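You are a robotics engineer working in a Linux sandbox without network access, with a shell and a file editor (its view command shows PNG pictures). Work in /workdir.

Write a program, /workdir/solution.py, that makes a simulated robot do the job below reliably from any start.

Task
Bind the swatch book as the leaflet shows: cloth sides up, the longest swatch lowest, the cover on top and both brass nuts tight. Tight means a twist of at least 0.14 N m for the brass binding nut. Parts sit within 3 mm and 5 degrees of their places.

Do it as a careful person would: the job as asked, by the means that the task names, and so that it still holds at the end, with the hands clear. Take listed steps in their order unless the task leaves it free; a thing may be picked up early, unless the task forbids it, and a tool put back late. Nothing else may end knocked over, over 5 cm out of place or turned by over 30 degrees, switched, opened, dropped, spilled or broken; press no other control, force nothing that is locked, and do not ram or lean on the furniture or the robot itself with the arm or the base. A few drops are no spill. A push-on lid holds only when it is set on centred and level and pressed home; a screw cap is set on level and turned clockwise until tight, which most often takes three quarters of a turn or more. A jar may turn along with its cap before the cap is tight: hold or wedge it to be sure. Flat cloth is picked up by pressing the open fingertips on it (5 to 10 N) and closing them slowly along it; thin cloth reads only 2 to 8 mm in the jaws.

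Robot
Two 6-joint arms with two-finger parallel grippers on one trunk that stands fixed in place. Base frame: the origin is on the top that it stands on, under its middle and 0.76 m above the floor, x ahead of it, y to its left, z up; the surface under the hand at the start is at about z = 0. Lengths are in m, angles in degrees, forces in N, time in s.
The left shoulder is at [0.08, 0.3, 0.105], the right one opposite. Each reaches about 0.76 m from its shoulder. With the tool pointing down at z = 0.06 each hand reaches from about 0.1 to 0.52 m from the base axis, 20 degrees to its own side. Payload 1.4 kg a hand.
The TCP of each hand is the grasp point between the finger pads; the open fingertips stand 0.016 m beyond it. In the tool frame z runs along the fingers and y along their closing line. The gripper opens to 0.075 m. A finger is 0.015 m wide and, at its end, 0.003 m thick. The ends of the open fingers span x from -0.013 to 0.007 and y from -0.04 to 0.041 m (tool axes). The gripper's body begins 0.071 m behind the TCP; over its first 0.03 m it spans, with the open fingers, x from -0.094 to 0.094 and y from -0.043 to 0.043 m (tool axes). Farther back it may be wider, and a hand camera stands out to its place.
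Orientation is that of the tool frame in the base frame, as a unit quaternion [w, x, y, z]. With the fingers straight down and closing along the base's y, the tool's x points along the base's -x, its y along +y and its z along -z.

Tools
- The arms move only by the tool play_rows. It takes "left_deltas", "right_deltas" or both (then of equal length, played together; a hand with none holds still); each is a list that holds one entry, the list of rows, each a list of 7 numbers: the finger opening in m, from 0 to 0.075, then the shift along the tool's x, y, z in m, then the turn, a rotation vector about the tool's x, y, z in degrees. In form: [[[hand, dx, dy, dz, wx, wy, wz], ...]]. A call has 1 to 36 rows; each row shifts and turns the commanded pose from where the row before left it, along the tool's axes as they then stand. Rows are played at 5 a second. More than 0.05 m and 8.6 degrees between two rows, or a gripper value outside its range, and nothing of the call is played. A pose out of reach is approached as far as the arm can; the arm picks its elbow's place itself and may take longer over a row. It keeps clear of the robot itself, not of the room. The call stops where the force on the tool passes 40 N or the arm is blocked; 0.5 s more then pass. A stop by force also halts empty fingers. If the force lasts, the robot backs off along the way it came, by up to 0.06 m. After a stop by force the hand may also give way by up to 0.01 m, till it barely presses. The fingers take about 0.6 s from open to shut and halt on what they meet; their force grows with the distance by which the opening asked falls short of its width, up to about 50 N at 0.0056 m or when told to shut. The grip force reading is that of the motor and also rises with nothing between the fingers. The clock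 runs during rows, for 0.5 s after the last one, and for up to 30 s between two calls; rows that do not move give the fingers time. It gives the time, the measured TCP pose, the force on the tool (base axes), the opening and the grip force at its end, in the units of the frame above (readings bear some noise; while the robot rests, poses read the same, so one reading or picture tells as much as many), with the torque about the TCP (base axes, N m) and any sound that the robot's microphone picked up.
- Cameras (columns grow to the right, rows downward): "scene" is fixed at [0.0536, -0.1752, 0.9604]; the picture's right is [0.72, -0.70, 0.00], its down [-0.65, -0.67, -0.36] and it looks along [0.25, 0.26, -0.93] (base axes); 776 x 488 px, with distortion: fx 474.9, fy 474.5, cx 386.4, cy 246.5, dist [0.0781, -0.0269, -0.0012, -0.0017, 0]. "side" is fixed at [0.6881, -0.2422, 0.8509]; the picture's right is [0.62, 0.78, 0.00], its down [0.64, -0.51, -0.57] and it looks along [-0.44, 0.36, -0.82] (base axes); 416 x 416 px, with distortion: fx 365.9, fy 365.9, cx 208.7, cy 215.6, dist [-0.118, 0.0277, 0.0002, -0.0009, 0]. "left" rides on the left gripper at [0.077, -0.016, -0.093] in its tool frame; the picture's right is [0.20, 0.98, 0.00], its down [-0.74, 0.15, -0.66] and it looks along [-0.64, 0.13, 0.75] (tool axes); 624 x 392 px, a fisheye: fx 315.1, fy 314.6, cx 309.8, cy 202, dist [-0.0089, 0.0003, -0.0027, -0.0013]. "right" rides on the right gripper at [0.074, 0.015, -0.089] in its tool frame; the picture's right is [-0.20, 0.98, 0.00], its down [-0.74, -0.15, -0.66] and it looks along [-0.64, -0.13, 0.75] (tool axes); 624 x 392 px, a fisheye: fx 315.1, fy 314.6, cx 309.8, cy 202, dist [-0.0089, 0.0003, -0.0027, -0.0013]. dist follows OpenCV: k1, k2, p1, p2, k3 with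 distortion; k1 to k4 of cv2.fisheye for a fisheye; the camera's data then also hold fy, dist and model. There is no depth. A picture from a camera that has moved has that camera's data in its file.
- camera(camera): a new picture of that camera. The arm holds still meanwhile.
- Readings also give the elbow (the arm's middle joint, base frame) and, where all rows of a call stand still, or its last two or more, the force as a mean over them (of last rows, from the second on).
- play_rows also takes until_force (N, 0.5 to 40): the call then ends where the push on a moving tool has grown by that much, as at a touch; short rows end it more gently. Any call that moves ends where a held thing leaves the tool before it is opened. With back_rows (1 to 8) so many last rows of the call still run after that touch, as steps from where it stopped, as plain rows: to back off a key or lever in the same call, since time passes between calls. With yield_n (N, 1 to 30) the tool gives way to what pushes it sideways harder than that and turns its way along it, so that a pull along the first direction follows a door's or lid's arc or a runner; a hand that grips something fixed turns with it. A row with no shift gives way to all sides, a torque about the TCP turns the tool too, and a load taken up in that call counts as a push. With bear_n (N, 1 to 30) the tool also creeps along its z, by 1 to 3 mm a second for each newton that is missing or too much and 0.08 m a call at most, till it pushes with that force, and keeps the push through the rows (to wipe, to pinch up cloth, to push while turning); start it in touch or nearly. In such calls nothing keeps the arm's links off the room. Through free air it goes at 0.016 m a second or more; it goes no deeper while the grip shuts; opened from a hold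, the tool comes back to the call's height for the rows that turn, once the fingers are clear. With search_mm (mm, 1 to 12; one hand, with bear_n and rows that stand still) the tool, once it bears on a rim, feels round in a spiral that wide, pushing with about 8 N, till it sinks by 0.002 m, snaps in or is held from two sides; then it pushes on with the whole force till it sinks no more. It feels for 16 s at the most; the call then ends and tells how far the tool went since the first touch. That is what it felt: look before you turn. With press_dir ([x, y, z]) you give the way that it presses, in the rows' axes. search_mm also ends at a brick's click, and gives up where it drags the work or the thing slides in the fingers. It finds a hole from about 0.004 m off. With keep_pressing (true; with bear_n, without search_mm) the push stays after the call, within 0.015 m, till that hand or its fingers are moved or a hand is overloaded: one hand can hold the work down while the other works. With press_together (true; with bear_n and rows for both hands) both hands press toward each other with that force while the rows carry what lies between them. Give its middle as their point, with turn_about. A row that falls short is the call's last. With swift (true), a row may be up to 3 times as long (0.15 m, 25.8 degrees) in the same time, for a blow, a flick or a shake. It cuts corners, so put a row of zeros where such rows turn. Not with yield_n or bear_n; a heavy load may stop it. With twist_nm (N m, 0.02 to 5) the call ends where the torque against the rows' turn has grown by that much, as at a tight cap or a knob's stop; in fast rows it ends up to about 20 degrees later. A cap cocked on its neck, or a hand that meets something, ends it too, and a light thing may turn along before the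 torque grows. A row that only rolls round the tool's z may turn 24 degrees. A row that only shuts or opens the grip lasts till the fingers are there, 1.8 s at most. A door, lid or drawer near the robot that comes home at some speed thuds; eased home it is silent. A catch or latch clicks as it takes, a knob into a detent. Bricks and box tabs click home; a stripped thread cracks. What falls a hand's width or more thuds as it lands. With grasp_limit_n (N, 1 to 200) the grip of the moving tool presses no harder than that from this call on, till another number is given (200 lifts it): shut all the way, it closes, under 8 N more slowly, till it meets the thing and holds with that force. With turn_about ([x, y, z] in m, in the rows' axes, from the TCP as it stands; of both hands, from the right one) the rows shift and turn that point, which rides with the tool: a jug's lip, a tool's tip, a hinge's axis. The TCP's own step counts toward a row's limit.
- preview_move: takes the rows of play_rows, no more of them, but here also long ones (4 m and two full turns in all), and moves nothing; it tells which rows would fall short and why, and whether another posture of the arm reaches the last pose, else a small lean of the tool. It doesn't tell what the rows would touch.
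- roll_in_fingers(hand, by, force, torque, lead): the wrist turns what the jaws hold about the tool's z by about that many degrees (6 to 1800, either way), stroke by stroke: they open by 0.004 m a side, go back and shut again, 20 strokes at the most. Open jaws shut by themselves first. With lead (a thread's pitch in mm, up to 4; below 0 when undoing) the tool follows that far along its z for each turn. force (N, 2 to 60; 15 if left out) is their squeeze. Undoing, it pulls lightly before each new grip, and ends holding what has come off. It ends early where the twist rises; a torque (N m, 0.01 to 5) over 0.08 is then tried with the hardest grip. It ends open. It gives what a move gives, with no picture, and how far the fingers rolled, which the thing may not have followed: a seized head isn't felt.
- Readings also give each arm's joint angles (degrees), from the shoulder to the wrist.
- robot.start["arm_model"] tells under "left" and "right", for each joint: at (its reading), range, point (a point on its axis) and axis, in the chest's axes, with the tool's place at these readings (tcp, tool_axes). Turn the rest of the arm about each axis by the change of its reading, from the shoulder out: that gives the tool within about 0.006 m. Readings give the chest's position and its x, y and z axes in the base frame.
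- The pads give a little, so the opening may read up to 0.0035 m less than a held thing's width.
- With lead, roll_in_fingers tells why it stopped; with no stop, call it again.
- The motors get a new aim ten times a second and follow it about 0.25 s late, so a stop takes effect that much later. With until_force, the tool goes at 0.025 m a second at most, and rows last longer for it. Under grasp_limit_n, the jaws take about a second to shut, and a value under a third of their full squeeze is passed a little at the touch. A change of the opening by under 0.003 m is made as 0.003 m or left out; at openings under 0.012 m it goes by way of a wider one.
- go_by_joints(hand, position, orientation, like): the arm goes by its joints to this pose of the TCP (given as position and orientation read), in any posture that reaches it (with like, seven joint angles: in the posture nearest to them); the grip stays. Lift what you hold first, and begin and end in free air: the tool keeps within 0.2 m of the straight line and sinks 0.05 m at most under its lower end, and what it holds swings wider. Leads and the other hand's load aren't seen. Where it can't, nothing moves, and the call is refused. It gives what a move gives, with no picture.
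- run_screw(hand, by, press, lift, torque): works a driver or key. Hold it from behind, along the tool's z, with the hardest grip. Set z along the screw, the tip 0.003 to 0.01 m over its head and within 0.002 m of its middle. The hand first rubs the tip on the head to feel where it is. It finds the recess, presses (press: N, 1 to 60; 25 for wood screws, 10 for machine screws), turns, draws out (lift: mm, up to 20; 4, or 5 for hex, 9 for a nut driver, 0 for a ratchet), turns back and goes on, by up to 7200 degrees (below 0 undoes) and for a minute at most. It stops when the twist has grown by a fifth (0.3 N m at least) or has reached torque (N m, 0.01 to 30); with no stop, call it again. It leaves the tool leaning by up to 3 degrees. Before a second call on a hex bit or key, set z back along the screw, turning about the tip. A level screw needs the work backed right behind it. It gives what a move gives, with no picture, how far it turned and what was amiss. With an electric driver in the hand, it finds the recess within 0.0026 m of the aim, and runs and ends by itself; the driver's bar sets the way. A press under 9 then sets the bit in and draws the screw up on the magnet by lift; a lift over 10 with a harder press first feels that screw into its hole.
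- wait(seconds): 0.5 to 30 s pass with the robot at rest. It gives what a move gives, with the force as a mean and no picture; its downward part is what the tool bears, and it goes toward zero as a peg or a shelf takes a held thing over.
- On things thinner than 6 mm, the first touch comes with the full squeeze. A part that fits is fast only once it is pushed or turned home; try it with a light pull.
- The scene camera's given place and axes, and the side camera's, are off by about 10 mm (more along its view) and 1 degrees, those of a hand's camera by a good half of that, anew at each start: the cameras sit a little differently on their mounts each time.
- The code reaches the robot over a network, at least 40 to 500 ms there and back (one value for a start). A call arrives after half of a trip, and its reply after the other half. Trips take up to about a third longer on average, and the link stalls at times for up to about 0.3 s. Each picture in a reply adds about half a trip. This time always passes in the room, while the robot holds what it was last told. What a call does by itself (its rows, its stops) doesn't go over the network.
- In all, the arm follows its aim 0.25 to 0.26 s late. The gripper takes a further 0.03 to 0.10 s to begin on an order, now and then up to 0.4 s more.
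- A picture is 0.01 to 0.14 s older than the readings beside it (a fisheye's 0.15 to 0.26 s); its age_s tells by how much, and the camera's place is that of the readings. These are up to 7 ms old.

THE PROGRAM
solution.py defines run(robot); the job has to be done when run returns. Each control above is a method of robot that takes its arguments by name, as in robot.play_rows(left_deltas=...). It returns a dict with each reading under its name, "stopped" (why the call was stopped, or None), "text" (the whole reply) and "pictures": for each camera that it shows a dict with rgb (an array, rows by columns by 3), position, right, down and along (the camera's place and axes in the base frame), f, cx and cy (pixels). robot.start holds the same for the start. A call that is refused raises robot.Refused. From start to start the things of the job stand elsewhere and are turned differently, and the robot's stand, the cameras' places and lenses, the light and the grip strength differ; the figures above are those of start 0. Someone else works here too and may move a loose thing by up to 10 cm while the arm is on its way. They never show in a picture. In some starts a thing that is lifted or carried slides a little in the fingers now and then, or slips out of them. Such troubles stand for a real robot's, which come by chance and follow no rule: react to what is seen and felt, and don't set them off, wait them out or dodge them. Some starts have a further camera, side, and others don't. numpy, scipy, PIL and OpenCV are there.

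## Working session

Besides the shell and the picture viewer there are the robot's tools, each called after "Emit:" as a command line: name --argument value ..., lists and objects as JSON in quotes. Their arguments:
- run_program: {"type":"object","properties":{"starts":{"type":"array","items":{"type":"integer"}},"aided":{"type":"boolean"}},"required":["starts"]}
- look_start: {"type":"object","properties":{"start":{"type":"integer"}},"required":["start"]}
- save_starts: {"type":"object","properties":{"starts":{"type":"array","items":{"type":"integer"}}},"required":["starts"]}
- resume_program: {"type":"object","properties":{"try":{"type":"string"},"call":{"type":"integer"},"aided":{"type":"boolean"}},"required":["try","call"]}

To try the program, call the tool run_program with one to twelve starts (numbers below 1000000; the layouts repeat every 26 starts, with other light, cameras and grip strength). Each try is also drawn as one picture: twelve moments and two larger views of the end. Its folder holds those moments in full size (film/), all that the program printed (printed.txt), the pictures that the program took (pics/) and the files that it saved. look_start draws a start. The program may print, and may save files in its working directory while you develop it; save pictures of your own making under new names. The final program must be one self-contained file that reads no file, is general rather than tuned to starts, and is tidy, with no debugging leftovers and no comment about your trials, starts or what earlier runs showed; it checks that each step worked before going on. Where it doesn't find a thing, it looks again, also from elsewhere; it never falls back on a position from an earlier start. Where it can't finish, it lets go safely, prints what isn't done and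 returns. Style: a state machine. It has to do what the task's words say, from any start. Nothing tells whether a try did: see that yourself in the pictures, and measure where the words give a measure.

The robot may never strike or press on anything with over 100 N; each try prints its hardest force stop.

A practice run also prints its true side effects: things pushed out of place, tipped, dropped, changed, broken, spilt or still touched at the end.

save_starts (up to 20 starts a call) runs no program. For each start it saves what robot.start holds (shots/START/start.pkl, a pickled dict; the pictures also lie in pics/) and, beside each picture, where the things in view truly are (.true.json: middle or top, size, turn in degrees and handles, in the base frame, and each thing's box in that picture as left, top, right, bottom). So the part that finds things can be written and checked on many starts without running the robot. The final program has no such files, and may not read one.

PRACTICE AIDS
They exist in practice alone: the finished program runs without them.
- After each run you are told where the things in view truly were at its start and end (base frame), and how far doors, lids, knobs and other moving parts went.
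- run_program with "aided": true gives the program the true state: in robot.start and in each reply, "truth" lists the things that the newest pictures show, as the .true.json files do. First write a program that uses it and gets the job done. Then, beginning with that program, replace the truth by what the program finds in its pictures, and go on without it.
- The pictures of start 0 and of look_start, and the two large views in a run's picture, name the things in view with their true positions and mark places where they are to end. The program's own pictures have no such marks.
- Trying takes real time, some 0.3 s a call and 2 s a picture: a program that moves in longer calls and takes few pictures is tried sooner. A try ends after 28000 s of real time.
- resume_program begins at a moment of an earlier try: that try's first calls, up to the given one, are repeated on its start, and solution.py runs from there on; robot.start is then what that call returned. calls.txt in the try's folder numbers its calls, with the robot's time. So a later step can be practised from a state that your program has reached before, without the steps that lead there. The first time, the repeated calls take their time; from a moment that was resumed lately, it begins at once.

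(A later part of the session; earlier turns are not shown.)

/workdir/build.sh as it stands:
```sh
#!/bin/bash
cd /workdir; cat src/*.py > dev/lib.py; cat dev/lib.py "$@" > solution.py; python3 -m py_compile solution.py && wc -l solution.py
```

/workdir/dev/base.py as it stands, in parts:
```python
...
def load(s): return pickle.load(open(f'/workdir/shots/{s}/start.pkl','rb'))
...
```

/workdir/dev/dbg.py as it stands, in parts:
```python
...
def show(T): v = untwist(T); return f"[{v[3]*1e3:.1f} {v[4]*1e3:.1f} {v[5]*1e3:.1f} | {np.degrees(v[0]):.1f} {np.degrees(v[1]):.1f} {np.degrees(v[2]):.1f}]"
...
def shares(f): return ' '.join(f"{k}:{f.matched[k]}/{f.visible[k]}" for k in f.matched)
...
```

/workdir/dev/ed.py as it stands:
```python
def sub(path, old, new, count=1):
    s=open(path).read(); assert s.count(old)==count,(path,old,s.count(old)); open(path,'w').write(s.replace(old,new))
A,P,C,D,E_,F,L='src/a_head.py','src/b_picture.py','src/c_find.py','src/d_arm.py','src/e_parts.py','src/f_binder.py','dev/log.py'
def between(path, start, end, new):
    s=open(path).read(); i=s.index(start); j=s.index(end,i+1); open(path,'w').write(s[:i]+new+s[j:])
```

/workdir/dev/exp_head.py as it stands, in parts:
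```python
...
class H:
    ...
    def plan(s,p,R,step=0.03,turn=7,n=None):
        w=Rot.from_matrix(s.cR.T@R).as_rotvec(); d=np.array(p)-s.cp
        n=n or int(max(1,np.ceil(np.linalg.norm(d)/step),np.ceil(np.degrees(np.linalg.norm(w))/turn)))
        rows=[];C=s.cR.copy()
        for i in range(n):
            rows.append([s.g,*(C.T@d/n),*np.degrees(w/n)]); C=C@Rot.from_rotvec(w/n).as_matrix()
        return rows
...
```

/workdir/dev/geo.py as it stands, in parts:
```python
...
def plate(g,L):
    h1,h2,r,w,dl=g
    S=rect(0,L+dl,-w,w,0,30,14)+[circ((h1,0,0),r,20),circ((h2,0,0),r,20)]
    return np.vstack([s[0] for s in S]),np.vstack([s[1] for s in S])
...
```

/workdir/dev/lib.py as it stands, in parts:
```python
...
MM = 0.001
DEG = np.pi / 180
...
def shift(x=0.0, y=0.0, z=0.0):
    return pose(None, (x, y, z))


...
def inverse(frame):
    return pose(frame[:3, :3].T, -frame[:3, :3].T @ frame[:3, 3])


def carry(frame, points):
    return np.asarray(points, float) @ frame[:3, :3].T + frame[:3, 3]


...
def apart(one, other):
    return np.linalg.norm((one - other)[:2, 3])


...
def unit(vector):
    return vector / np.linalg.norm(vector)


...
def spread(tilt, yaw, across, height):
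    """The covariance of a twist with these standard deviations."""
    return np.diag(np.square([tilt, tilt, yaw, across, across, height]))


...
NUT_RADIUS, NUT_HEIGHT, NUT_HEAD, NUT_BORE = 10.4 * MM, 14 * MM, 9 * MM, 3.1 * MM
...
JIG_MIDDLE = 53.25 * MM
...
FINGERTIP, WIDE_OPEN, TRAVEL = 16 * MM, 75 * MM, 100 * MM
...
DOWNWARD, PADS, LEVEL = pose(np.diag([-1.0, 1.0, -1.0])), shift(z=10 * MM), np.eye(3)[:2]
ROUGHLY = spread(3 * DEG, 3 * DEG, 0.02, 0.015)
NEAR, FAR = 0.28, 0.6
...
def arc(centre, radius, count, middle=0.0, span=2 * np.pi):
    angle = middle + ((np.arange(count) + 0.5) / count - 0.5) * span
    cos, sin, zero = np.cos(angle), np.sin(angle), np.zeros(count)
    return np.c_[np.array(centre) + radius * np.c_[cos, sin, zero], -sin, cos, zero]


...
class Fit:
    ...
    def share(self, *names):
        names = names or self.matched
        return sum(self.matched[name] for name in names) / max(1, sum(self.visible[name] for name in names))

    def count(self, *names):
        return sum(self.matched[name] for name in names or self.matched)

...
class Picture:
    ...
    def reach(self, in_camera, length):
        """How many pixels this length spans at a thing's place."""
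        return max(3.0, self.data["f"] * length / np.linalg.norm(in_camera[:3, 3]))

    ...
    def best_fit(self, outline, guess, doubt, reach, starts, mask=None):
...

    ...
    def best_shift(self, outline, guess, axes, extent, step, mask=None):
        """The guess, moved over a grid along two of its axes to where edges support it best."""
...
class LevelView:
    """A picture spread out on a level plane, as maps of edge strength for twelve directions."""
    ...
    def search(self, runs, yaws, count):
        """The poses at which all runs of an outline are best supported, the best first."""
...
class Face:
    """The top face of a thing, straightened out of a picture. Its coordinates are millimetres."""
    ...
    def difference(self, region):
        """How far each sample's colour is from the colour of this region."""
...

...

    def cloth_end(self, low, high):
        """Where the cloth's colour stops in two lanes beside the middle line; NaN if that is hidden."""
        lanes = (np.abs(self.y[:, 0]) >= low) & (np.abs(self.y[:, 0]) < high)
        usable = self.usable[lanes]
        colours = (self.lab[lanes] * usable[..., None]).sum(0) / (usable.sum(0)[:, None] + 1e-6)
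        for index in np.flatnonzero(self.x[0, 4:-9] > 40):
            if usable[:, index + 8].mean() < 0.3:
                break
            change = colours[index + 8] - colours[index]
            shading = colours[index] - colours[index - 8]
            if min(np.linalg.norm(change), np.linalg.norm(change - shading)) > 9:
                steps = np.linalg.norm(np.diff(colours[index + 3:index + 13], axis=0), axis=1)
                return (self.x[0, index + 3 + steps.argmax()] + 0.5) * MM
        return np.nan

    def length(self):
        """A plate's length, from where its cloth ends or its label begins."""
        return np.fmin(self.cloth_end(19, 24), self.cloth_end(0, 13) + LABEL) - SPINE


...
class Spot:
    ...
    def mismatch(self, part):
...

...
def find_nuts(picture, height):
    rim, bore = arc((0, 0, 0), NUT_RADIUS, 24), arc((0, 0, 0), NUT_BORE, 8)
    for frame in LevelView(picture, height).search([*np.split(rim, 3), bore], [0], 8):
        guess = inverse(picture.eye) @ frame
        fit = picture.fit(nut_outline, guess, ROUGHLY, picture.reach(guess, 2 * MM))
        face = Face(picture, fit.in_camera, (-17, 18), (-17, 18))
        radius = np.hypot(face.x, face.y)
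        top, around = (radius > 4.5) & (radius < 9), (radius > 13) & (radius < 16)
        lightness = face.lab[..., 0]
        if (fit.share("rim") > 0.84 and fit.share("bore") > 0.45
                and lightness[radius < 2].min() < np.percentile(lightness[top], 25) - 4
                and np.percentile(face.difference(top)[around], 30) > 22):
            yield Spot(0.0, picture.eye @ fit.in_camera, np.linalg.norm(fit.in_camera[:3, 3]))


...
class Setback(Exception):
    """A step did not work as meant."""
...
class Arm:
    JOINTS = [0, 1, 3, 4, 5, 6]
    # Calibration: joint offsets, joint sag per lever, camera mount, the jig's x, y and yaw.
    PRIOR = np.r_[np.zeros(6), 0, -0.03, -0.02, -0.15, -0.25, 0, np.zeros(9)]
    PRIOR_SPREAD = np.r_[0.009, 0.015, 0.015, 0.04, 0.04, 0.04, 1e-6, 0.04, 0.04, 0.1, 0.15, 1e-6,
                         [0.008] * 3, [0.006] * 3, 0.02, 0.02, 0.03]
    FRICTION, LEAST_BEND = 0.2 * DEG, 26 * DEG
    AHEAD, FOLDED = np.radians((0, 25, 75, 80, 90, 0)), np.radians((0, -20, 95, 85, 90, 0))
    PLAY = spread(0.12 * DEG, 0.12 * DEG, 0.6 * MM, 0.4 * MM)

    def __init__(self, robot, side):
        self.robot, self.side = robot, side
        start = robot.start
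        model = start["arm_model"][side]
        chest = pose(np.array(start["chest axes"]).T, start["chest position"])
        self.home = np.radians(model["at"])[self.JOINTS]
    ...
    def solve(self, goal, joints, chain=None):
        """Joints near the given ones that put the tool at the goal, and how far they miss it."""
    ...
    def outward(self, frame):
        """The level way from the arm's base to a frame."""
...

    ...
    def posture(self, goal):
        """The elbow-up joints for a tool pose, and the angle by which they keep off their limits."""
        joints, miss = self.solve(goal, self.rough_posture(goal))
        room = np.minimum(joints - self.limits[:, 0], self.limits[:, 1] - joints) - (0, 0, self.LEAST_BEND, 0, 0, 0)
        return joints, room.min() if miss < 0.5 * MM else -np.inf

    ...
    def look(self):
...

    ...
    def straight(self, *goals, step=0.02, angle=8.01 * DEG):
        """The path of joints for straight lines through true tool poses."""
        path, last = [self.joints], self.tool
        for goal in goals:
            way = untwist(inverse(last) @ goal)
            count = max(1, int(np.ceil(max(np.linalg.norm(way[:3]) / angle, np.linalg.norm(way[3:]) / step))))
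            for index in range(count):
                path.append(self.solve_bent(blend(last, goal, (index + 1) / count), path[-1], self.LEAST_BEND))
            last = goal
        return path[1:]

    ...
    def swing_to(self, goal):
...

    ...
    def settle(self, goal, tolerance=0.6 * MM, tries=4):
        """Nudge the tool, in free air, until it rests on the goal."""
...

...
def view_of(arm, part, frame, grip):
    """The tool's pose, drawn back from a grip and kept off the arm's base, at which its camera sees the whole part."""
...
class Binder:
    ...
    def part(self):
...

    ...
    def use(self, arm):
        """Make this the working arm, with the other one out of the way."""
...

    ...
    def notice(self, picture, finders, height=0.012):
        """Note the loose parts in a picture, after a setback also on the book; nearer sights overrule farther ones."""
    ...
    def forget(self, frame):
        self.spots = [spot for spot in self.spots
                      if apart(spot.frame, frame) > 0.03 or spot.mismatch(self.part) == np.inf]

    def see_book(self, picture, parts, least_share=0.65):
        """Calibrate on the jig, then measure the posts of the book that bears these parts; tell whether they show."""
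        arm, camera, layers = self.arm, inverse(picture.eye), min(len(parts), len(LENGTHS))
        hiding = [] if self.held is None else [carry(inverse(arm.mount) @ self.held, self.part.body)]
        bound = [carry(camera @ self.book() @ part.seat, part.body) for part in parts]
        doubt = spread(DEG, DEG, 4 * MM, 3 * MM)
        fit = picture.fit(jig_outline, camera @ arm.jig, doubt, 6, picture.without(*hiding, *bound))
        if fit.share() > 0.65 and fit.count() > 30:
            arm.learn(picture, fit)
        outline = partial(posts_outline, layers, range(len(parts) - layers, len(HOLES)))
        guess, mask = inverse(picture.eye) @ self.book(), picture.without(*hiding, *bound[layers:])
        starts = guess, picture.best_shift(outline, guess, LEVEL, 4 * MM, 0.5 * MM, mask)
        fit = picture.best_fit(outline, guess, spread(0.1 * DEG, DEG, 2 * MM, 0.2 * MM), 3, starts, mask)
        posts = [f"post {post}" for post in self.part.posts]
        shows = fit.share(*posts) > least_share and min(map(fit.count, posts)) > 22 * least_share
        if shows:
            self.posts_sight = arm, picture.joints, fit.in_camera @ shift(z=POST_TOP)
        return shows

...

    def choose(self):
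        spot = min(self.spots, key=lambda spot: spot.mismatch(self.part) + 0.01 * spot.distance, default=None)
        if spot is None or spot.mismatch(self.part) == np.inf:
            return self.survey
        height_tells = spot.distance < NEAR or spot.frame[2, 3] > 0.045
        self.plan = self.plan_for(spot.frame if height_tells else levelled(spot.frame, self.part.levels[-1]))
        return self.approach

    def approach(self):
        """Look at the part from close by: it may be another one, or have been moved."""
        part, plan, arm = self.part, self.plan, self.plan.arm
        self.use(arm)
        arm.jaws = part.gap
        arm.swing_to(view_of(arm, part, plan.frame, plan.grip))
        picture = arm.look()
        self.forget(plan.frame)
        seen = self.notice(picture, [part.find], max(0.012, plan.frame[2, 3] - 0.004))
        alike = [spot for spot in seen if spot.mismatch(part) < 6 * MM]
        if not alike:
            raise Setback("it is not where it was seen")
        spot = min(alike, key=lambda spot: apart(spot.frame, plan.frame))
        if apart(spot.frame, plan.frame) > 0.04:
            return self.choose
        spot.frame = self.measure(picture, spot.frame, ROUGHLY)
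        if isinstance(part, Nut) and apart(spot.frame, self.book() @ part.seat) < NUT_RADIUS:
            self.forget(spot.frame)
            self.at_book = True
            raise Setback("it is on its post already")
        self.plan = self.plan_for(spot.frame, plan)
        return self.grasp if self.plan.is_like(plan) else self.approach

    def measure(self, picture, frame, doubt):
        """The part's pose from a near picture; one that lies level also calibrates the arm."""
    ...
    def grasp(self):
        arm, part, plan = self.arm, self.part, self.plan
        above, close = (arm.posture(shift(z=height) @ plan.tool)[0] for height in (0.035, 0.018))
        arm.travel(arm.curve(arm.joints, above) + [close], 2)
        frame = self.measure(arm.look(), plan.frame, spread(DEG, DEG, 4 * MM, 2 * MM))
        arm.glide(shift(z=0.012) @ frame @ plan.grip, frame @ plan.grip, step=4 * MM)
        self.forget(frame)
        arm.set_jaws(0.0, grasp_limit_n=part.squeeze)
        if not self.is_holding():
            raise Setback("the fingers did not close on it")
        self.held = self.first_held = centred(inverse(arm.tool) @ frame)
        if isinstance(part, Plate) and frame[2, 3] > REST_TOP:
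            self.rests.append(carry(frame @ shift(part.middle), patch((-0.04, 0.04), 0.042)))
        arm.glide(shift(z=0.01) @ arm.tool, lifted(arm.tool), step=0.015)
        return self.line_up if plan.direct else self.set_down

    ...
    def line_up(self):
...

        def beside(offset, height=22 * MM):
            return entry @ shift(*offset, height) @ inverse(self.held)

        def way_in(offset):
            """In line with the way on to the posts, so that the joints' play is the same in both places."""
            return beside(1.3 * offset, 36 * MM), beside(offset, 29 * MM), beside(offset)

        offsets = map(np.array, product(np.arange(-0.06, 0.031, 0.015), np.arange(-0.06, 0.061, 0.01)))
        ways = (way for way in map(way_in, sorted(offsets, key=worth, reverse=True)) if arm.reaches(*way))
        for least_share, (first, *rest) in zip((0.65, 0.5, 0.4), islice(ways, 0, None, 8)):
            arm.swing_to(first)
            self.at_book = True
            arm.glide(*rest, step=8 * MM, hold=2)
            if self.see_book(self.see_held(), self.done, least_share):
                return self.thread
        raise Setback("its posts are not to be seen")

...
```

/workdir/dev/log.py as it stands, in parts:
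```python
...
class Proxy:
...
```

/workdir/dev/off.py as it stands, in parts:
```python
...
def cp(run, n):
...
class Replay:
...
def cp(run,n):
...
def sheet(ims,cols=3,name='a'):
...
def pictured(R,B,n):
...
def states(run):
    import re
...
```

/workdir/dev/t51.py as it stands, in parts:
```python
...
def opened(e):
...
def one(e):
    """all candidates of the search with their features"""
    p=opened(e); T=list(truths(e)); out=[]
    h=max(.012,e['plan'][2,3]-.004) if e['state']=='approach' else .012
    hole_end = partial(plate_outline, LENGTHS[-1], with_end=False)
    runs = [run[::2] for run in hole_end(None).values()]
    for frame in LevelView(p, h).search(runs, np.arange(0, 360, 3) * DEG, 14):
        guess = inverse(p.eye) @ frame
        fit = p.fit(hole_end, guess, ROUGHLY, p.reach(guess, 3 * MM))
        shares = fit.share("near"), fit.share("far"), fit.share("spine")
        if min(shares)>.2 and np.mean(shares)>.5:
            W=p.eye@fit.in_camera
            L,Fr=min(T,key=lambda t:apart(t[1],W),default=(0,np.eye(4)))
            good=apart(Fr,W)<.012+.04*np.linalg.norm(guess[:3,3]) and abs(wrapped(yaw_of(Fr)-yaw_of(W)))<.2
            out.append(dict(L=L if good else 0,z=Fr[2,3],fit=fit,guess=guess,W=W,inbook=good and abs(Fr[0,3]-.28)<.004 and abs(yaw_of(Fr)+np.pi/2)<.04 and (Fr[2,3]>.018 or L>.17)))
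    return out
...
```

```bash
cd /workdir && cat > dev/t55.py <<'EOF'
exec(open('/workdir/dev/off.py').read())
from multiprocessing import Pool
def one(d):
    run=os.path.basename(d); out=[]; seen=set()
    for n,name,k in states(run):
        if n in seen or name in ('run_down','tighten','wind_back','start_nut','check_nut','lay_down'): continue
        seen.add(n)
        try: _,B=pickle.load(open(d+f'/cp/{n}.pkl','rb'))
        except Exception: continue
        a=B.arm; q=a.solve(a.command,a.joints,a.chain)[0]
        out.append((run,n,name,a.side,np.degrees(a.joints),np.degrees(q-a.joints),a.reply[a.side+'_wrist_torque']))
    return out
if __name__=='__main__':
    with Pool(2) as P: res=sum(P.map(one,sorted(glob.glob('runs/023_*')+glob.glob('runs/027_*'))),[])
    print(len(res))
    for r in res:
        if abs(r[5][3])>2.2: print(r[0],r[1],r[2],r[3],r[4].round(0),r[5].round(1),r[6])
    J=np.array([r[4] for r in res]); E=np.array([r[5] for r in res])
    for lo in range(15,60,5):
        m=(J[:,2]>=lo)&(J[:,2]<lo+5)
        if m.any(): print(lo,m.sum(),'max pitch',J[m,3].max().round(1),'lag',np.abs(E[m]).max(0).round(1))
EOF
python3 dev/t55.py 2>&1 | cut -c1-200 | tail -40
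```

```text
1812
023_start117 229 recover right [ 70.  -0. 128.  42.  79. -17.] [-1.9  0.7  1.3 -5.7  4.3 -2. ] [-0.1, -0.39, -0.02]
027_start142 347 recover left [ 43.  54.  28.  79.  84. -32.] [-0.2  1.2 -2.5  7.3 -0.1 -0.2] [-0.47, -0.5, 0.0]
027_start145 202 choose right [37. 49. 37. 81. 94. 51.] [ 0.1  0.8 -1.   3.6 -0.   0.1] [0.18, -0.25, -0.02]
027_start145 203 approach right [37. 49. 37. 81. 94. 51.] [ 0.1  0.8 -1.   3.6 -0.   0.1] [0.18, -0.25, -0.02]
15 1 max pitch 86.9 lag [0.2 2.  1.2 1.1 0.3 0. ]
20 1 max pitch 83.8 lag [0.  1.8 1.6 0.8 0.1 0.1]
25 8 max pitch 88.1 lag [0.2 1.2 2.5 7.3 0.3 0.5]
30 7 max pitch 87.0 lag [0.7 1.7 2.8 1.6 0.3 0.3]
35 5 max pitch 84.9 lag [0.2 0.8 1.  3.6 0.1 0.2]
40 17 max pitch 86.9 lag [0.8 1.8 2.5 1.3 0.7 0.6]
45 45 max pitch 87.3 lag [0.4 1.4 1.9 1.2 0.6 0.5]
50 61 max pitch 87.0 lag [0.4 1.5 2.  1.1 0.6 0.5]
55 68 max pitch 87.0 lag [0.7 1.3 2.2 1.4 0.5 0.5]
```

```bash
cd /workdir && cat > dev/t56.py <<'EOF'
"""measure() fits: does polishing find better optima?"""
exec(open('/workdir/dev/off.py').read())
from multiprocessing import Pool
cv2.setNumThreads(1)
def one(d):
    run=os.path.basename(d); R=Replay(run); S=states(run); out=[]
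    for (n0,name,k),(n1,name1,k1) in zip(S,S[1:]):
        if k>8 or not (name=='grasp' or name=='approach' and name1=='grasp'): continue
        try: _,B,_=cp(run,n1 if name=='approach' else n0)
        except Exception as e: continue
        B.robot=Proxy(R,n0); part=B.part
        ns=[x[0] for x in R.R if n0<x[0]<=n1 and x[1]=='camera']
        if not ns or B.plan is None: continue
        p=pictured(R,B,ns[0]); guess=inverse(p.eye)@B.plan.frame
        doubt=ROUGHLY if name=='approach' else spread(DEG, DEG, 4 * MM, 2 * MM)
        fit=p.best_fit(part.outline,guess,doubt,5,(guess,p.best_shift(part.outline, guess, LEVEL, 8 * MM, MM)))
        best=fit
        for _ in range(3):
            T=best.in_camera; ray=unit(carry(T,(part.middle,0,0)))
            starts=[p.best_shift(part.outline,shift(*ray*dz*MM)@T,LEVEL,4*MM,.5*MM) for dz in (-8,-4,0,4,8)]
            b=p.best_fit(part.outline,guess,doubt,3,starts)
            if b.score<best.score+1: break
            best=b
        out.append((run,ns[0],name,k,fit.score,best.score,shares(fit),shares(best),show(inverse(fit.in_camera@shift(part.middle))@best.in_camera@shift(part.middle))))
    return out
if __name__=='__main__':
    with Pool(2) as P: res=sum(P.map(one,sorted(glob.glob('runs/023_*')+glob.glob('runs/027_*')),1),[])
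    print(len(res))
    for r in res:
        if r[5]>r[4]+2: print(r[0][4:],r[1],r[2],r[3],f'{r[4]:.0f}->{r[5]:.0f}',r[8],r[7])
EOF
time python3 dev/t56.py 2>&1 | cut -c1-200 | tail -40
```

```text
start129 246 approach 7 76->78 [-0.0 -0.0 0.0 | 0.0 -0.0 -0.0] spine:10/18 near:28/28 far:28/28 hole 0:20/20 hole 1:20/20 end:13/14
start134 118 approach 2 77->84 [1.2 -0.0 -0.2 | 0.4 0.6 0.0] spine:18/18 near:44/44 far:44/44 hole 0:17/20 hole 1:13/20 end:14/14
start134 144 approach 3 95->97 [0.0 0.0 -0.0 | 0.0 -0.0 -0.0] spine:18/18 near:41/41 far:41/41 hole 0:13/20 hole 1:12/20 end:14/14
start134 172 grasp 4 65->74 [0.6 0.0 0.0 | -0.0 0.2 -0.0] spine:15/18 near:37/37 far:37/37 hole 0:18/20 hole 1:18/20 end:12/14
start134 218 approach 6 66->70 [-1.0 -0.0 -0.5 | 0.6 -0.6 -0.0] spine:17/18 near:30/31 far:31/31 hole 0:17/20 hole 1:18/20 end:14/14
start135 100 approach 2 81->88 [1.0 0.0 -0.1 | 0.1 0.4 0.0] spine:18/18 near:44/44 far:44/44 hole 0:19/20 hole 1:16/20 end:14/14
start135 151 approach 4 76->90 [0.9 -0.0 -0.5 | 1.0 0.1 -0.0] spine:18/18 near:37/37 far:37/37 hole 0:17/20 hole 1:20/20 end:11/14
start136 79 approach 2 85->93 [1.0 -0.0 -0.2 | 0.5 0.4 0.0] spine:17/18 near:44/44 far:44/44 hole 0:17/20 hole 1:17/20 end:14/14
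start136 128 approach 4 78->90 [0.7 -0.0 -0.1 | 0.5 0.4 0.0] spine:18/18 near:37/37 far:37/37 hole 0:15/20 hole 1:20/20 end:13/14
start136 131 grasp 4 74->80 [0.4 0.0 0.1 | -0.2 0.2 0.0] spine:8/16 near:36/37 far:37/37 hole 0:18/20 hole 1:15/20 end:13/14
start136 155 approach 5 64->68 [-1.7 0.0 -0.2 | 0.0 -0.9 -0.1] spine:18/18 near:34/34 far:34/34 hole 0:12/20 hole 1:16/20 end:14/14
start136 158 grasp 5 65->73 [-1.8 0.0 -0.2 | -0.3 -0.7 -0.0] spine:18/18 near:34/34 far:34/34 hole 0:20/20 hole 1:18/20 end:12/14
start136 188 grasp 6 59->64 [-1.0 0.0 -0.2 | 0.1 -0.6 -0.1] spine:18/18 near:31/31 far:31/31 hole 0:16/20 hole 1:18/20 end:14/14
start138 114 approach 2 80->88 [1.1 -0.0 -0.2 | 0.3 0.5 0.0] spine:18/18 near:44/44 far:44/44 hole 0:16/20 hole 1:16/20 end:14/14
start138 262 approach 7 67->79 [0.8 0.0 -0.4 | 0.1 0.7 0.0] spine:17/18 near:28/28 far:28/28 hole 0:20/20 hole 1:19/20 end:9/14
start138 289 grasp 8 58->61 [-0.2 0.0 0.1 | -0.0 -0.1 -0.0] spine:15/18 near:24/25 far:25/25 hole 0:15/20 hole 1:20/20 end:14/14
start139 129 approach 2 75->86 [1.3 0.0 -0.2 | 0.3 0.6 0.1] spine:18/18 near:44/44 far:44/44 hole 0:16/20 hole 1:17/20 end:14/14
start139 279 grasp 6 53->60 [-1.2 0.1 -0.4 | 0.1 -0.6 -0.1] spine:17/18 near:30/31 far:31/31 hole 0:13/20 hole 1:18/20 end:14/14
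start142 109 approach 2 83->92 [1.3 0.0 -0.4 | 0.4 0.5 0.1] spine:18/18 near:44/44 far:44/44 hole 0:16/20 hole 1:16/20 end:14/14
start142 295 grasp 6 62->68 [-1.1 0.0 -0.4 | 0.4 -0.5 -0.1] spine:18/18 near:31/31 far:31/31 hole 0:16/20 hole 1:19/20 end:14/14
start142 340 approach 8 60->66 [1.5 0.0 -0.6 | 0.7 1.5 0.2] spine:18/18 near:25/25 far:25/25 hole 0:18/20 hole 1:20/20 end:14/14
start142 343 grasp 8 55->68 [1.8 0.0 -0.5 | 0.3 1.2 0.1] spine:18/18 near:25/25 far:24/25 hole 0:14/20 hole 1:20/20 end:14/14
start143 73 approach 2 77->82 [1.2 -0.0 -0.3 | 0.4 0.5 0.0] spine:18/18 near:44/44 far:44/44 hole 0:18/20 hole 1:10/20 end:14/14
start143 124 approach 4 72->88 [1.1 -0.1 -0.2 | 1.0 0.5 0.0] spine:18/18 near:37/37 far:37/37 hole 0:16/20 hole 1:19/20 end:14/14
start143 214 approach 6 62->67 [-1.5 0.0 -0.4 | 0.2 -0.9 -0.1] spine:18/18 near:31/31 far:31/31 hole 0:16/20 hole 1:16/20 end:14/14
start145 109 approach 2 78->87 [1.2 0.0 -0.1 | -0.0 0.6 0.0] spine:17/18 near:44/44 far:44/44 hole 0:18/20 hole 1:18/20 end:14/14
start145 112 grasp 2 74->76 [0.4 -0.0 -0.3 | 0.5 -0.0 -0.0] spine:9/10 near:42/42 far:43/44 hole 0:17/20 hole 1:19/20 end:14/14
start145 158 grasp 4 78->80 [0.0 0.0 -0.1 | 0.0 0.1 0.0] spine:18/18 near:37/37 far:37/37 hole 0:16/20 hole 1:17/20 end:13/14
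start145 257 grasp 7 59->75 [1.0 0.0 -0.3 | 0.2 0.5 0.1] spine:18/18 near:28/28 far:28/28 hole 0:20/20 hole 1:20/20 end:12/14
start148 78 approach 2 79->89 [1.1 -0.0 -0.3 | 0.4 0.4 0.1] spine:18/18 near:44/44 far:44/44 hole 0:17/20 hole 1:17/20 end:14/14
start148 208 grasp 6 60->65 [0.7 -0.0 -0.2 | 0.2 0.3 -0.1] spine:15/18 near:31/31 far:31/31 hole 0:18/20 hole 1:19/20 end:6/14
start150 150 approach 2 74->79 [1.3 -0.0 -0.3 | 0.3 0.6 0.1] spine:17/18 near:44/44 far:44/44 hole 0:13/20 hole 1:15/20 end:14/14
start150 281 approach 6 60->62 [-1.5 0.0 -0.5 | 0.3 -0.8 -0.1] spine:18/18 near:31/31 far:31/31 hole 0:13/20 hole 1:13/20 end:14/14
start150 323 approach 7 64->66 [0.0 -0.0 -0.0 | -0.0 0.0 -0.0] spine:15/18 near:28/28 far:28/28 hole 0:20/20 hole 1:7/20 end:14/14
start150 349 approach 8 53->59 [1.4 -0.0 -0.5 | 0.6 1.5 0.1] spine:18/18 near:24/25 far:25/25 hole 0:15/20 hole 1:20/20 end:14/14
start154 114 approach 2 76->81 [1.4 0.0 -0.6 | 0.8 0.5 0.1] spine:18/18 near:43/44 far:44/44 hole 0:15/20 hole 1:17/20 end:14/14
start154 195 approach 5 70->74 [2.0 0.0 -0.3 | 0.4 0.9 0.2] spine:18/18 near:34/34 far:34/34 hole 0:14/20 hole 1:16/20 end:14/14
start154 198 grasp 5 57->63 [2.0 0.0 -0.3 | 0.3 0.6 0.1] spine:16/18 near:32/34 far:34/34 hole 0:13/20 hole 1:19/20 end:14/14
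start154 221 approach 6 61->71 [1.2 0.0 -0.3 | -0.1 0.8 0.0] spine:18/18 near:31/31 far:31/31 hole 0:17/20 hole 1:11/20 end:14/14
start154 267 approach 7 70->73 [0.1 0.0 -0.1 | 0.1 0.0 0.0] spine:9/18 near:28/28 far:28/28 hole 0:19/20 hole 1:19/20 end:14/14
real	0m32.035s
user	1m1.576s
sys	0m1.413s
```

```bash
cd /workdir && cat > dev/t57.py <<'EOF'
exec(open('/workdir/dev/off.py').read())
from multiprocessing import Pool
def one(d):
    run=os.path.basename(d); S=states(run); out=[]
    for (n0,name,k),(n1,name1,k1) in zip(S,S[1:]):
        if name=='grasp' and name1 in('line_up','set_down'):
            _,B=pickle.load(open(d+f'/cp/{n1}.pkl','rb'))
            E=inverse(B.first_held)@shift(z=FINGERTIP); G=B.plan.grip@shift(z=FINGERTIP)
            out.append((run,n0,k,B.arm.side,(E-G)[:3,3]*1e3,np.linalg.norm(B.arm.outward(B.plan.tool))))
    return out
if __name__=='__main__':
    with Pool(2) as P: res=sum(P.map(one,sorted(glob.glob('runs/023_*')+glob.glob('runs/027_*'))),[])
    for name,f in (('plates',lambda r:r[2]<9),('nuts',lambda r:r[2]>=9)):
        E=np.array([r[4] for r in res if f(r)]); print(name,len(E),'x',np.percentile(E[:,0],[0,5,50,95,100]).round(1),'z',np.percentile(E[:,2],[0,1,5,25,50,75,95,99,100]).round(1))
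    for r in res:
        if abs(r[4][2])>3: print(*r)
EOF
python3 dev/t57.py 2>&1 | cut -c1-200 | tail -30
```

```text
plates 238 x [-2.7 -1.4  0.1  1.6  2.9] z [-3.8 -3.3 -2.6 -1.5 -0.9 -0.2  2.7  4.7  5.9]
nuts 50 x [-1.8 -1.1  0.2  2.8  3.4] z [-1.9 -1.5 -1.  -0.5  0.   0.4  1.6  3.7  5.2]
023_start104 113 1 right [0.37 0.   5.91] 0.44834340313557425
023_start112 89 1 right [-1.83 -0.    5.94] 0.4924857291174538
023_start112 226 5 right [ 1.22 -0.   -3.03] 0.44095807101274925
023_start117 28 0 right [ 1.76  0.   -3.29] 0.34893479223744195
023_start117 265 6 left [ 0.98 -0.    4.94] 0.41614384709763375
023_start117 313 8 left [-0.86 -0.   -3.79] 0.45047883040726405
023_start122 197 6 left [-0.54  0.   -3.2 ] 0.4092155531496115
023_start124 363 10 left [-1.11 -0.    5.21] 0.1975996815363514
023_start128 163 1 left [-0.84  0.    3.67] 0.22575713598857805
023_start128 187 2 left [-2.67 -0.   -3.06] 0.37004796160047887
027_start134 269 8 left [-0.96 -0.   -3.74] 0.4404739799306459
027_start135 78 1 left [-0.81  0.    3.7 ] 0.2759377019967317
027_start138 193 5 right [ 1.31 -0.   -3.04] 0.44180117292034043
027_start139 101 1 left [-0.19  0.    4.19] 0.1729536938129547
027_start139 371 8 left [-0.66 -0.   -3.09] 0.4177143030961464
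027_start148 79 2 left [-0.73 -0.   -3.19] 0.3717169156042763
027_start150 128 1 left [ 0.29 -0.    3.67] 0.1967208895430044
027_start154 89 1 left [-1.55  0.    3.45] 0.20776384750470245
```

```bash
cd /workdir && cat > dev/t58.py <<'EOF'
"""nut candidates in approach/survey pictures"""
exec(open('/workdir/dev/t51.py').read().split("def one")[0])
def one(e):
    p=opened(e); out=[]; T=[np.array(x['centre']) for x in e['truth'] if 'binding nut' in x['name']]
    h=max(.012,e['plan'][2,3]-.004) if e['state']=='approach' else .012
    rim, bore = arc((0, 0, 0), NUT_RADIUS, 24), arc((0, 0, 0), NUT_BORE, 8)
    for frame in LevelView(p, h).search([*np.split(rim, 3), bore], [0], 8):
        guess = inverse(p.eye) @ frame
        fit = p.fit(nut_outline, guess, ROUGHLY, p.reach(guess, 2 * MM))
        face = Face(p, fit.in_camera, (-17, 18), (-17, 18)); radius = np.hypot(face.x, face.y)
        top, around = (radius > 4.5) & (radius < 9), (radius > 13) & (radius < 16); Ls = face.lab[..., 0]
        W=p.eye@fit.in_camera; d=np.linalg.norm(fit.in_camera[:3,3])
        good=any(np.linalg.norm(t[:2]-W[:2,3])<.012+.04*d and t[2]<.02 for t in T)
        out.append(dict(run=e['run'],n=e['n'],good=good,d=d,target=e['state']=='approach' and e['k']>=9 and apart(W,e['plan'])<.03,rim=fit.share('rim'),bore=fit.share('bore'),wall=fit.share('wall'),dark=np.percentile(Ls[top],25)-Ls[radius<2].min(),diff=np.percentile(face.difference(top)[around],30),W=W[:3,3]*1e3,col=np.median(face.lab[top],0),cnt=fit.count()))
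    return out
if __name__=='__main__':
    sel=[e for e in bank if e['k']>=9 or e['state']=='survey' and e['run']>'023']
    with Pool(2) as P: res=P.map(one,sel,4)
    pickle.dump(res,open('/tmp/nutres.pkl','wb'))
    ok=lambda f:f['rim']>.84 and f['bore']>.45 and f['dark']>4 and f['diff']>22
    fmt=lambda f:f"{f['run']} {f['n']} d{f['d']:.2f} rim {f['rim']:.2f} bore {f['bore']:.2f} wall {f['wall']:.2f} dark {f['dark']:.0f} diff {f['diff']:.0f} {f['W'].round()} {f['col'].round()}"
    for e,r in zip(sel,res):
        if e['state']=='approach' and e['k']>=9 and not any(f['target'] and ok(f) for f in r): print('MISS',e['run'],e['n'],*['\n   '+fmt(f) for f in r if f['target']])
    G=[f for r in res for f in r if f['good'] and f['target'] and ok(f)]
    for k in ('rim','bore','wall','dark','diff'): print(k,np.percentile([f[k] for f in G],[0,2,10,50]).round(2))
    print('false',*['\n   '+fmt(f) for r in res for f in r if not f['good'] and f['rim']>.6 and f['bore']>.3 and f['dark']>4 and f['diff']>22 and f['d']<NEAR and f['W'][0]<565][:25])
EOF
time python3 dev/t58.py 2>&1 | cut -c1-200 | tail -60
```

```text
MISS 019_start56 542 
   019_start56 542 d0.19 rim 0.38 bore 0.15 wall 0.09 dark -2 diff 30 [274. 108.  18.] [27.  5. 28.]
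MISS 019_start56 571
MISS 019_start56 600 
   019_start56 600 d0.19 rim 0.52 bore 0.20 wall 0.68 dark 5 diff 38 [271. 112.   6.] [35.  7. 35.]
MISS 019_start56 629 
   019_start56 629 d0.19 rim 0.38 bore 0.45 wall 0.36 dark 7 diff 24 [272. 117.   2.] [41.  7. 37.]
MISS 019_start56 658 
   019_start56 658 d0.19 rim 0.35 bore 0.25 wall 0.00 dark 21 diff 15 [306. 122.   6.] [48.  8. 42.]
MISS 019_start58 598
MISS 023_start124 397 
   023_start124 397 d0.18 rim 0.85 bore 0.30 wall 0.77 dark 13 diff 34 [301. 103.  16.] [51.  5. 44.]
MISS 023_start124 426 
   023_start124 426 d0.16 rim 0.65 bore 0.35 wall 0.68 dark 12 diff 17 [300. 105.  21.] [23.  6. 24.] 
   023_start124 426 d0.19 rim 0.52 bore 0.45 wall 0.23 dark -4 diff 15 [274.  72.   1.] [36.  6. 11.] 
   023_start124 426 d0.17 rim 0.31 bore 0.00 wall 0.50 dark -4 diff 16 [264.  97.  10.] [33.  6. 10.]
MISS 023_start124 455 
   023_start124 455 d0.18 rim 0.77 bore 0.25 wall 0.68 dark 16 diff 24 [301. 102.  18.] [45.  8. 40.]
MISS 023_start124 465 
   023_start124 465 d0.18 rim 0.56 bore 0.65 wall 0.68 dark 18 diff 24 [302. 106.  15.] [47.  8. 41.]
MISS 023_start124 494 
   023_start124 494 d0.17 rim 0.79 bore 0.45 wall 0.64 dark 11 diff 18 [300. 102.  16.] [24.  6. 27.] 
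   023_start124 494 d0.18 rim 0.25 bore 0.50 wall 0.05 dark -2 diff 11 [271.  82.  18.] [29.  7. 17.]
MISS 027_start150 437 
   027_start150 437 d0.17 rim 0.98 bore 0.40 wall 0.64 dark 48 diff 70 [517. -83.  12.] [55.  8. 47.]
MISS 027_start150 449 
   027_start150 449 d0.17 rim 0.96 bore 0.40 wall 0.59 dark 50 diff 71 [518. -83.  10.] [58.  6. 49.]
rim [0.85 0.92 0.94 0.98]
bore [0.5  0.6  0.76 1.  ]
wall [0.27 0.46 0.7  0.86]
dark [15.44 16.   19.54 35.02]
diff [33.53 36.12 40.12 59.76]
false 
   020_start100 315 d0.25 rim 0.62 bore 0.65 wall 0.09 dark 25 diff 26 [276. -58.  11.] [50.  1. -2.] 
   020_start84 414 d0.19 rim 0.94 bore 0.85 wall 0.82 dark 23 diff 48 [280. 139.  68.] [47.  3. 39.]
real	0m22.718s
user	0m41.659s
sys	0m3.019s
```

```bash
cd /workdir && python3 - <<'EOF'
import pickle,numpy as np
res=pickle.load(open('/tmp/nutres.pkl','rb'))
for b in (.45,.3):
    ok=lambda f:f['rim']>.84 and f['bore']>b and f['dark']>4 and f['diff']>22 and f['W'][0]<565
    print(b,'true',sum(f['good'] and ok(f) for r in res for f in r),'false',[(f['run'][4:],f['n'],round(f['d'],2),f['W'].round().tolist()) for r in res for f in r if not f['good'] and ok(f) and abs(f['W'][0]-280)>25])
EOF
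for s in 150 145; do grep -A8 -m1 " line_up " runs/027_start$s/log.txt | cut -c1-170; done; cat > /tmp/v1.py <<'EOF'
exec(open('/workdir/dev/off.py').read())
ims=[]
for run in ('150','145'):
    S=states('027_start'+run); i=[s[1] for s in S].index('line_up'); R=Replay('027_start'+run)
    for k in [x for x in R.files if S[i][0]<x<=S[i+1][0]][1:4]:
        im=cv2.imread(R.files[k]); cv2.putText(im,f'{run} #{k}',(5,20),0,.7,(0,255,0),2); ims.append(im)
sheet(ims,3)
EOF
python3 /tmp/v1.py
```

```text
0.45 true 265 false [('start142', 21, np.float64(0.53), [412.0, -42.0, 12.0])]
0.3 true 270 false [('start142', 21, np.float64(0.53), [412.0, -42.0, 12.0])]
  99.2 #33 line_up [0] right
    held  [-1.1 0.1 1.0 | -0.0 -0.2 0.1] at [258.3 85.0 74.7 | -0.6 -0.2 -3.6] spine:15/18 near:21/22 far:38/39 hole 0:15/20 hole 1:12/20 end:0/0 op 54.3 TRUE(364 -196 89
    held  [-1.2 0.2 0.8 | -0.1 -0.2 0.1] at [-44.0 -58.9 64.0 | -0.2 -0.4 -0.3] spine:18/18 near:22/23 far:38/39 hole 0:14/20 hole 1:16/20 end:0/0 op 54.3 TRUE(219 105 77
    book (275.4 113.6 0.0 yaw -89.2 tilt 0.0 0.0) back [0.0 0.0 0.0 | 0.0 0.0 0.0] | post 0:4/5 post 1:24/24 BACK(280 60 yaw -90)
    held  [-0.8 0.1 1.0 | -0.3 -0.1 0.2] at [1.1 -0.3 67.4 | -0.3 0.1 0.3] spine:18/18 near:24/24 far:37/39 hole 0:12/20 hole 1:17/20 end:0/0 op 54.3 TRUE(280 61 81 yaw -
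    book (275.4 113.6 0.0 yaw -89.2 tilt 0.0 0.0) back [0.0 0.0 0.0 | 0.0 0.0 0.0] | post 0:0/0 post 1:0/0 BACK(280 60 yaw -90)
    held  [-1.0 0.1 0.9 | -0.1 -0.3 0.2] at [-29.9 -39.9 65.7 | -0.1 -0.4 0.1] spine:18/18 near:21/23 far:39/39 hole 0:10/20 hole 1:15/20 end:0/0 op 54.3 TRUE(239 92 79 y
    book (275.4 113.6 0.0 yaw -89.2 tilt 0.0 0.0) back [0.0 0.0 0.0 | 0.0 0.0 0.0] | post 0:0/0 post 1:0/0 BACK(280 60 yaw -90)
  SETBACK its posts are not to be seen
 102.8 #36 line_up [0] right
    held  [-0.9 0.2 0.9 | -0.3 -0.4 -0.2] at [250.5 100.4 75.8 | -0.8 -0.4 -3.4] spine:15/18 near:30/31 far:40/40 hole 0:19/20 hole 1:15/20 end:0/0 op 54.3 TRUE(379 -134 
    held  [0.6 0.1 1.1 | -0.2 0.1 -0.0] at [-12.9 -60.3 64.4 | -0.1 -0.0 -0.1] spine:17/18 near:29/30 far:39/40 hole 0:14/20 hole 1:14/20 end:0/0 op 54.3 TRUE(219 125 77 
    book (282.7 172.9 0.0 yaw -90.4 tilt 0.0 0.0) back [0.0 0.0 0.0 | 0.0 0.0 0.0] | post 0:0/0 post 1:30/30 BACK(280 110 yaw -90)
    held  [0.6 0.1 1.1 | -0.3 0.1 0.0] at [-0.4 -20.5 66.1 | -0.3 -0.3 0.3] spine:16/18 near:29/30 far:37/40 hole 0:12/20 hole 1:16/20 end:0/0 op 54.3 TRUE(259 113 80 yaw
    book (282.7 172.9 0.0 yaw -90.4 tilt 0.0 0.0) back [0.0 0.0 0.0 | 0.0 0.0 0.0] | post 0:0/0 post 1:0/0 BACK(280 110 yaw -90)
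    held  [0.8 0.0 1.3 | -0.2 0.1 0.1] at [14.5 -41.2 70.7 | 0.4 0.2 0.5] spine:12/18 near:29/30 far:40/40 hole 0:14/20 hole 1:16/20 end:0/0 op 54.3 TRUE(239 99 83 yaw -8
    book (282.6 172.8 0.0 yaw -90.4 tilt 0.0 0.0) back [0.0 0.0 0.0 | 0.0 0.0 0.0] | post 0:0/0 post 1:0/0 BACK(280 110 yaw -90)
  SETBACK its posts are not to be seen
```

View /workdir/v/a.png

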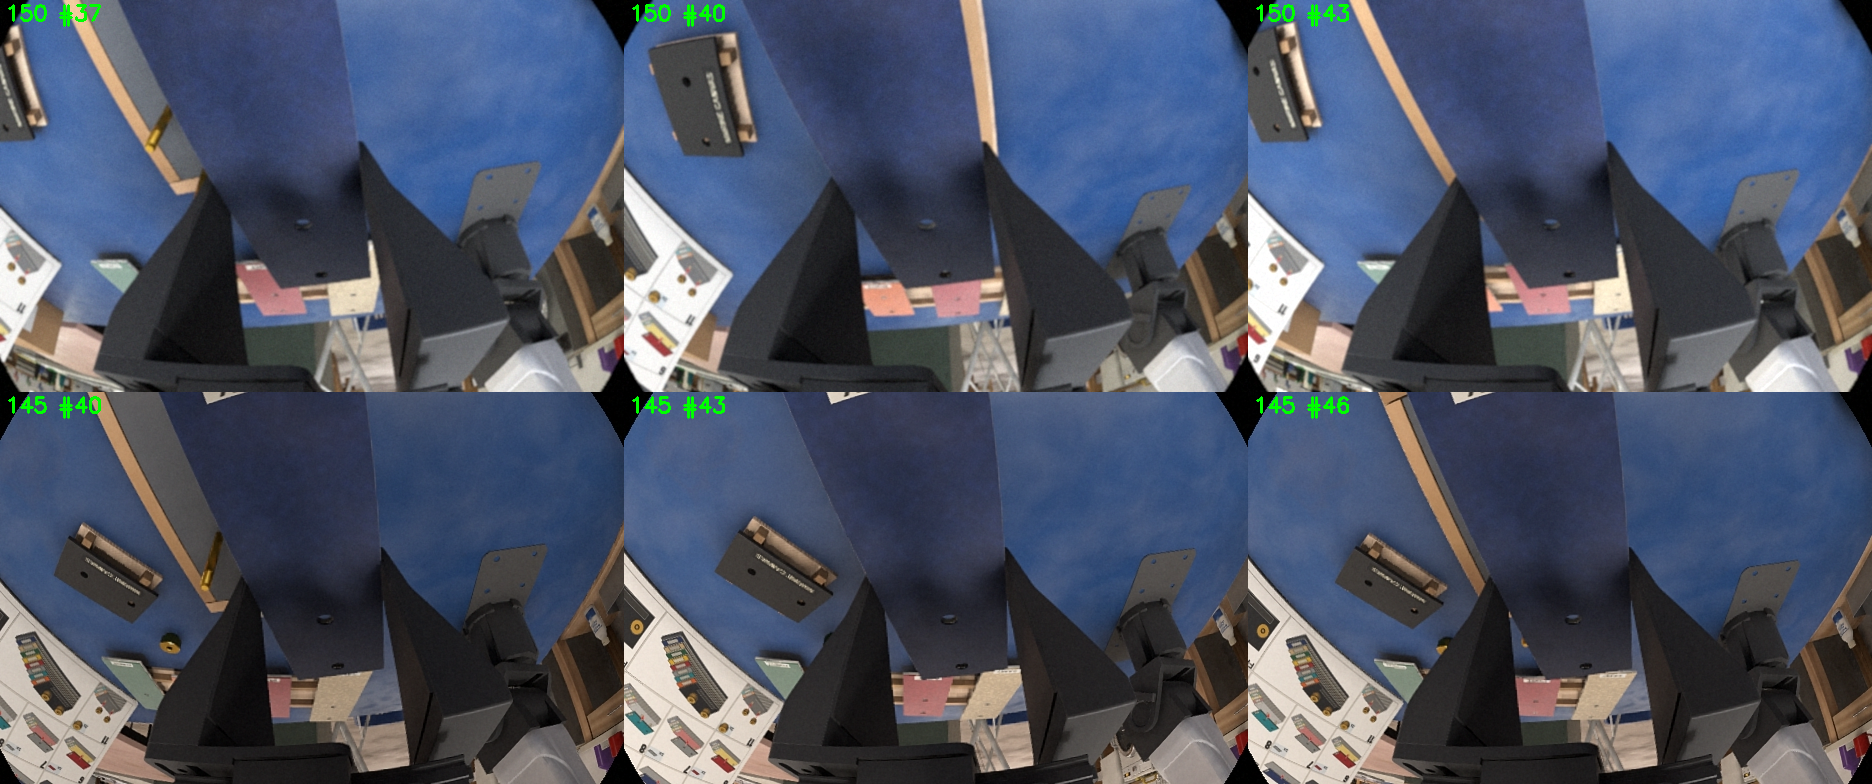

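```bash
cd /workdir && cat > /tmp/e3.py <<'EOF'
exec(open('/workdir/dev/ed.py').read())
between(C, "    def cloth_end(self, low, high):", "    def length(self):", '''    def cloth_end(self, low, high):
        """Where the cloth's colour stops in two lanes beside the middle line; NaN if that is hidden."""
        lanes = (np.abs(self.y[:, 0]) >= low) & (np.abs(self.y[:, 0]) < high)
        usable = self.usable[lanes, 1:] & self.usable[lanes, :-1]
        steps = (np.diff(self.lab[lanes], axis=1) * usable[..., None]).sum(0) / (usable.sum(0)[:, None] + 1e-6)
        shade = unit(np.median(self.lab[np.hypot(self.x, self.y) < 12], axis=0) + (16, 0, 0))
        steps -= 0.4 * np.outer(steps @ shade, shade)  # a shadow only scales the colour
        for index in np.flatnonzero(self.x[0, 4:-9] > 40):
            if usable[:, index + 7].mean() < 0.3:
                break
            change, shading = steps[index:index + 8].sum(0), steps[index - 8:index].sum(0)
            if min(np.linalg.norm(change), np.linalg.norm(change - shading)) > 7.5:
                sharpest = np.linalg.norm(steps[index + 3:index + 12], axis=1).argmax()
                return (self.x[0, index + 3 + sharpest] + 0.5) * MM
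        return np.nan

''')
sub(C, '''shares = fit.share("near"), fit.share("far"), fit.share("spine")''', '''shares = fit.share("near"), fit.share("far"), max(fit.share("spine"), fit.share("hole 0", "hole 1"))''')
sub(C, '''fit.share("bore") > 0.45''', '''fit.share("bore") > 0.3''')
sub(D, "    FRICTION, LEAST_BEND = 0.2 * DEG, 26 * DEG\n", "    FRICTION = 0.2 * DEG\n")
sub(D, "- (0, 0, self.LEAST_BEND, 0, 0, 0)", "- (0, 0, 26 * DEG, 0, 0, 0)")
sub(D, "path[-1], self.LEAST_BEND))", "path[-1], 35 * DEG))")
sub(F, "def see_book(self, picture, parts, least_share=0.65):", "def see_book(self, picture, parts, lenient=False):")
sub(F, '''        shows = fit.share(*posts) > least_share and min(map(fit.count, posts)) > 22 * least_share
''', '''        least_share, counted = (0.5, max) if lenient else (0.65, min)
        shows = fit.share(*posts) > least_share and counted(map(fit.count, posts)) > 14
''')
sub(F, "product(np.arange(-0.06, 0.031, 0.015), np.arange(-0.06, 0.061, 0.01))", "product(np.arange(-0.075, 0.031, 0.015), np.arange(-0.08, 0.081, 0.01))")
sub(F, "for least_share, (first, *rest) in zip((0.65, 0.5, 0.4), islice(ways, 0, None, 8)):", "for looks, (first, *rest) in enumerate(islice(ways, 0, 9, 4)):")
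sub(F, "self.done, least_share):", "self.done, lenient=looks > 0):")
sub(F, '''        self.spots = [spot for spot in self.spots
                      if apart(spot.frame, frame) > 0.03 or spot.mismatch(self.part) == np.inf]
''', '''        self.spots = [spot for spot in self.spots
                      if apart(spot.frame, frame) > 0.03 or (spot.length == 0) != (self.part.length == 0)]
''')
sub(F, '''    def choose(self):
        spot = min(self.spots, key=lambda spot: spot.mismatch(self.part) + 0.01 * spot.distance, default=None)
''', '''    def doubt(self, spot):
        """How little a sight looks like the part; from afar, the jig's corners can pass for a plate."""
        on_jig = np.all(np.abs(inverse(self.arm.jig @ shift(JIG_MIDDLE)) @ spot.frame)[:2, 3] < (0.11, 0.045))
        return spot.mismatch(self.part) + 0.01 * spot.distance + 8 * MM * (on_jig and spot.distance > NEAR)

    def choose(self):
        spot = min(self.spots, key=self.doubt, default=None)
''')
between(F, "    def approach(self):", "        if apart(spot.frame, plan.frame) > 0.04:", '''    def recognise(self, plan):
        """A near picture and a sight of the part in it, from the usual place or else from higher up and aside."""
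        part, arm = self.part, plan.arm
        usual = view_of(arm, part, plan.frame, plan.grip)
        others = [usual @ shift(x, y, -0.03) for x, y in product((0.015, -0.015), (0.025, -0.025))]
        for view in [usual] + sorted(filter(arm.reaches, others), key=arm.overreach)[:1]:
            arm.swing_to(view)
            picture = arm.look()
            self.forget(plan.frame)
            seen = self.notice(picture, [part.find], max(0.012, plan.frame[2, 3] - 0.004))
            if alike := [spot for spot in seen if spot.mismatch(part) < 6 * MM]:
                return picture, min(alike, key=lambda spot: apart(spot.frame, plan.frame))
        raise Setback("it is not where it was seen")

    def approach(self):
        """Look at the part from close by: it may be another one, or have been moved."""
        part, plan = self.part, self.plan
        self.use(plan.arm)
        plan.arm.jaws = part.gap
        picture, spot = self.recognise(plan)
''')
sub(F, '''frame @ plan.grip, step=4 * MM)
''', '''frame @ plan.grip, step=4 * MM)
        arm.settle(frame @ plan.grip, 1.2 * MM, 2)
''')
EOF
python3 /tmp/e3.py && ./build.sh && awk 'length>120' src/*.py; python3 dev/t44.py 2>&1 | tail -22
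```

```text
1729 solution.py
019_start57 41 175 []
019_start72 103 153 []
019_start76 28 175 [-5.]
020_start101 153 120 [-3.5]
020_start82 152 164 [-12.5]
020_start84 70 164 [-4.]
020_start84 78 164 [-4.]
020_start97 160 120 [-3.5]
023_start104 316 87 []
023_start116 69 164 [-3.5]
023_start117 254 109 []
023_start122 28 175 [-4.5]
023_start129 271 87 [3.5]
027_start136 237 87 []
027_start142 62 164 [4.]
027_start142 359 87 [5.5]
027_start150 119 164 [nan]
027_start150 314 98 []
027_start151 70 164 []
027_start151 94 164 []
027_start154 253 98 []
target 486 [ 1.   2.   2.   4.  12.5]
```

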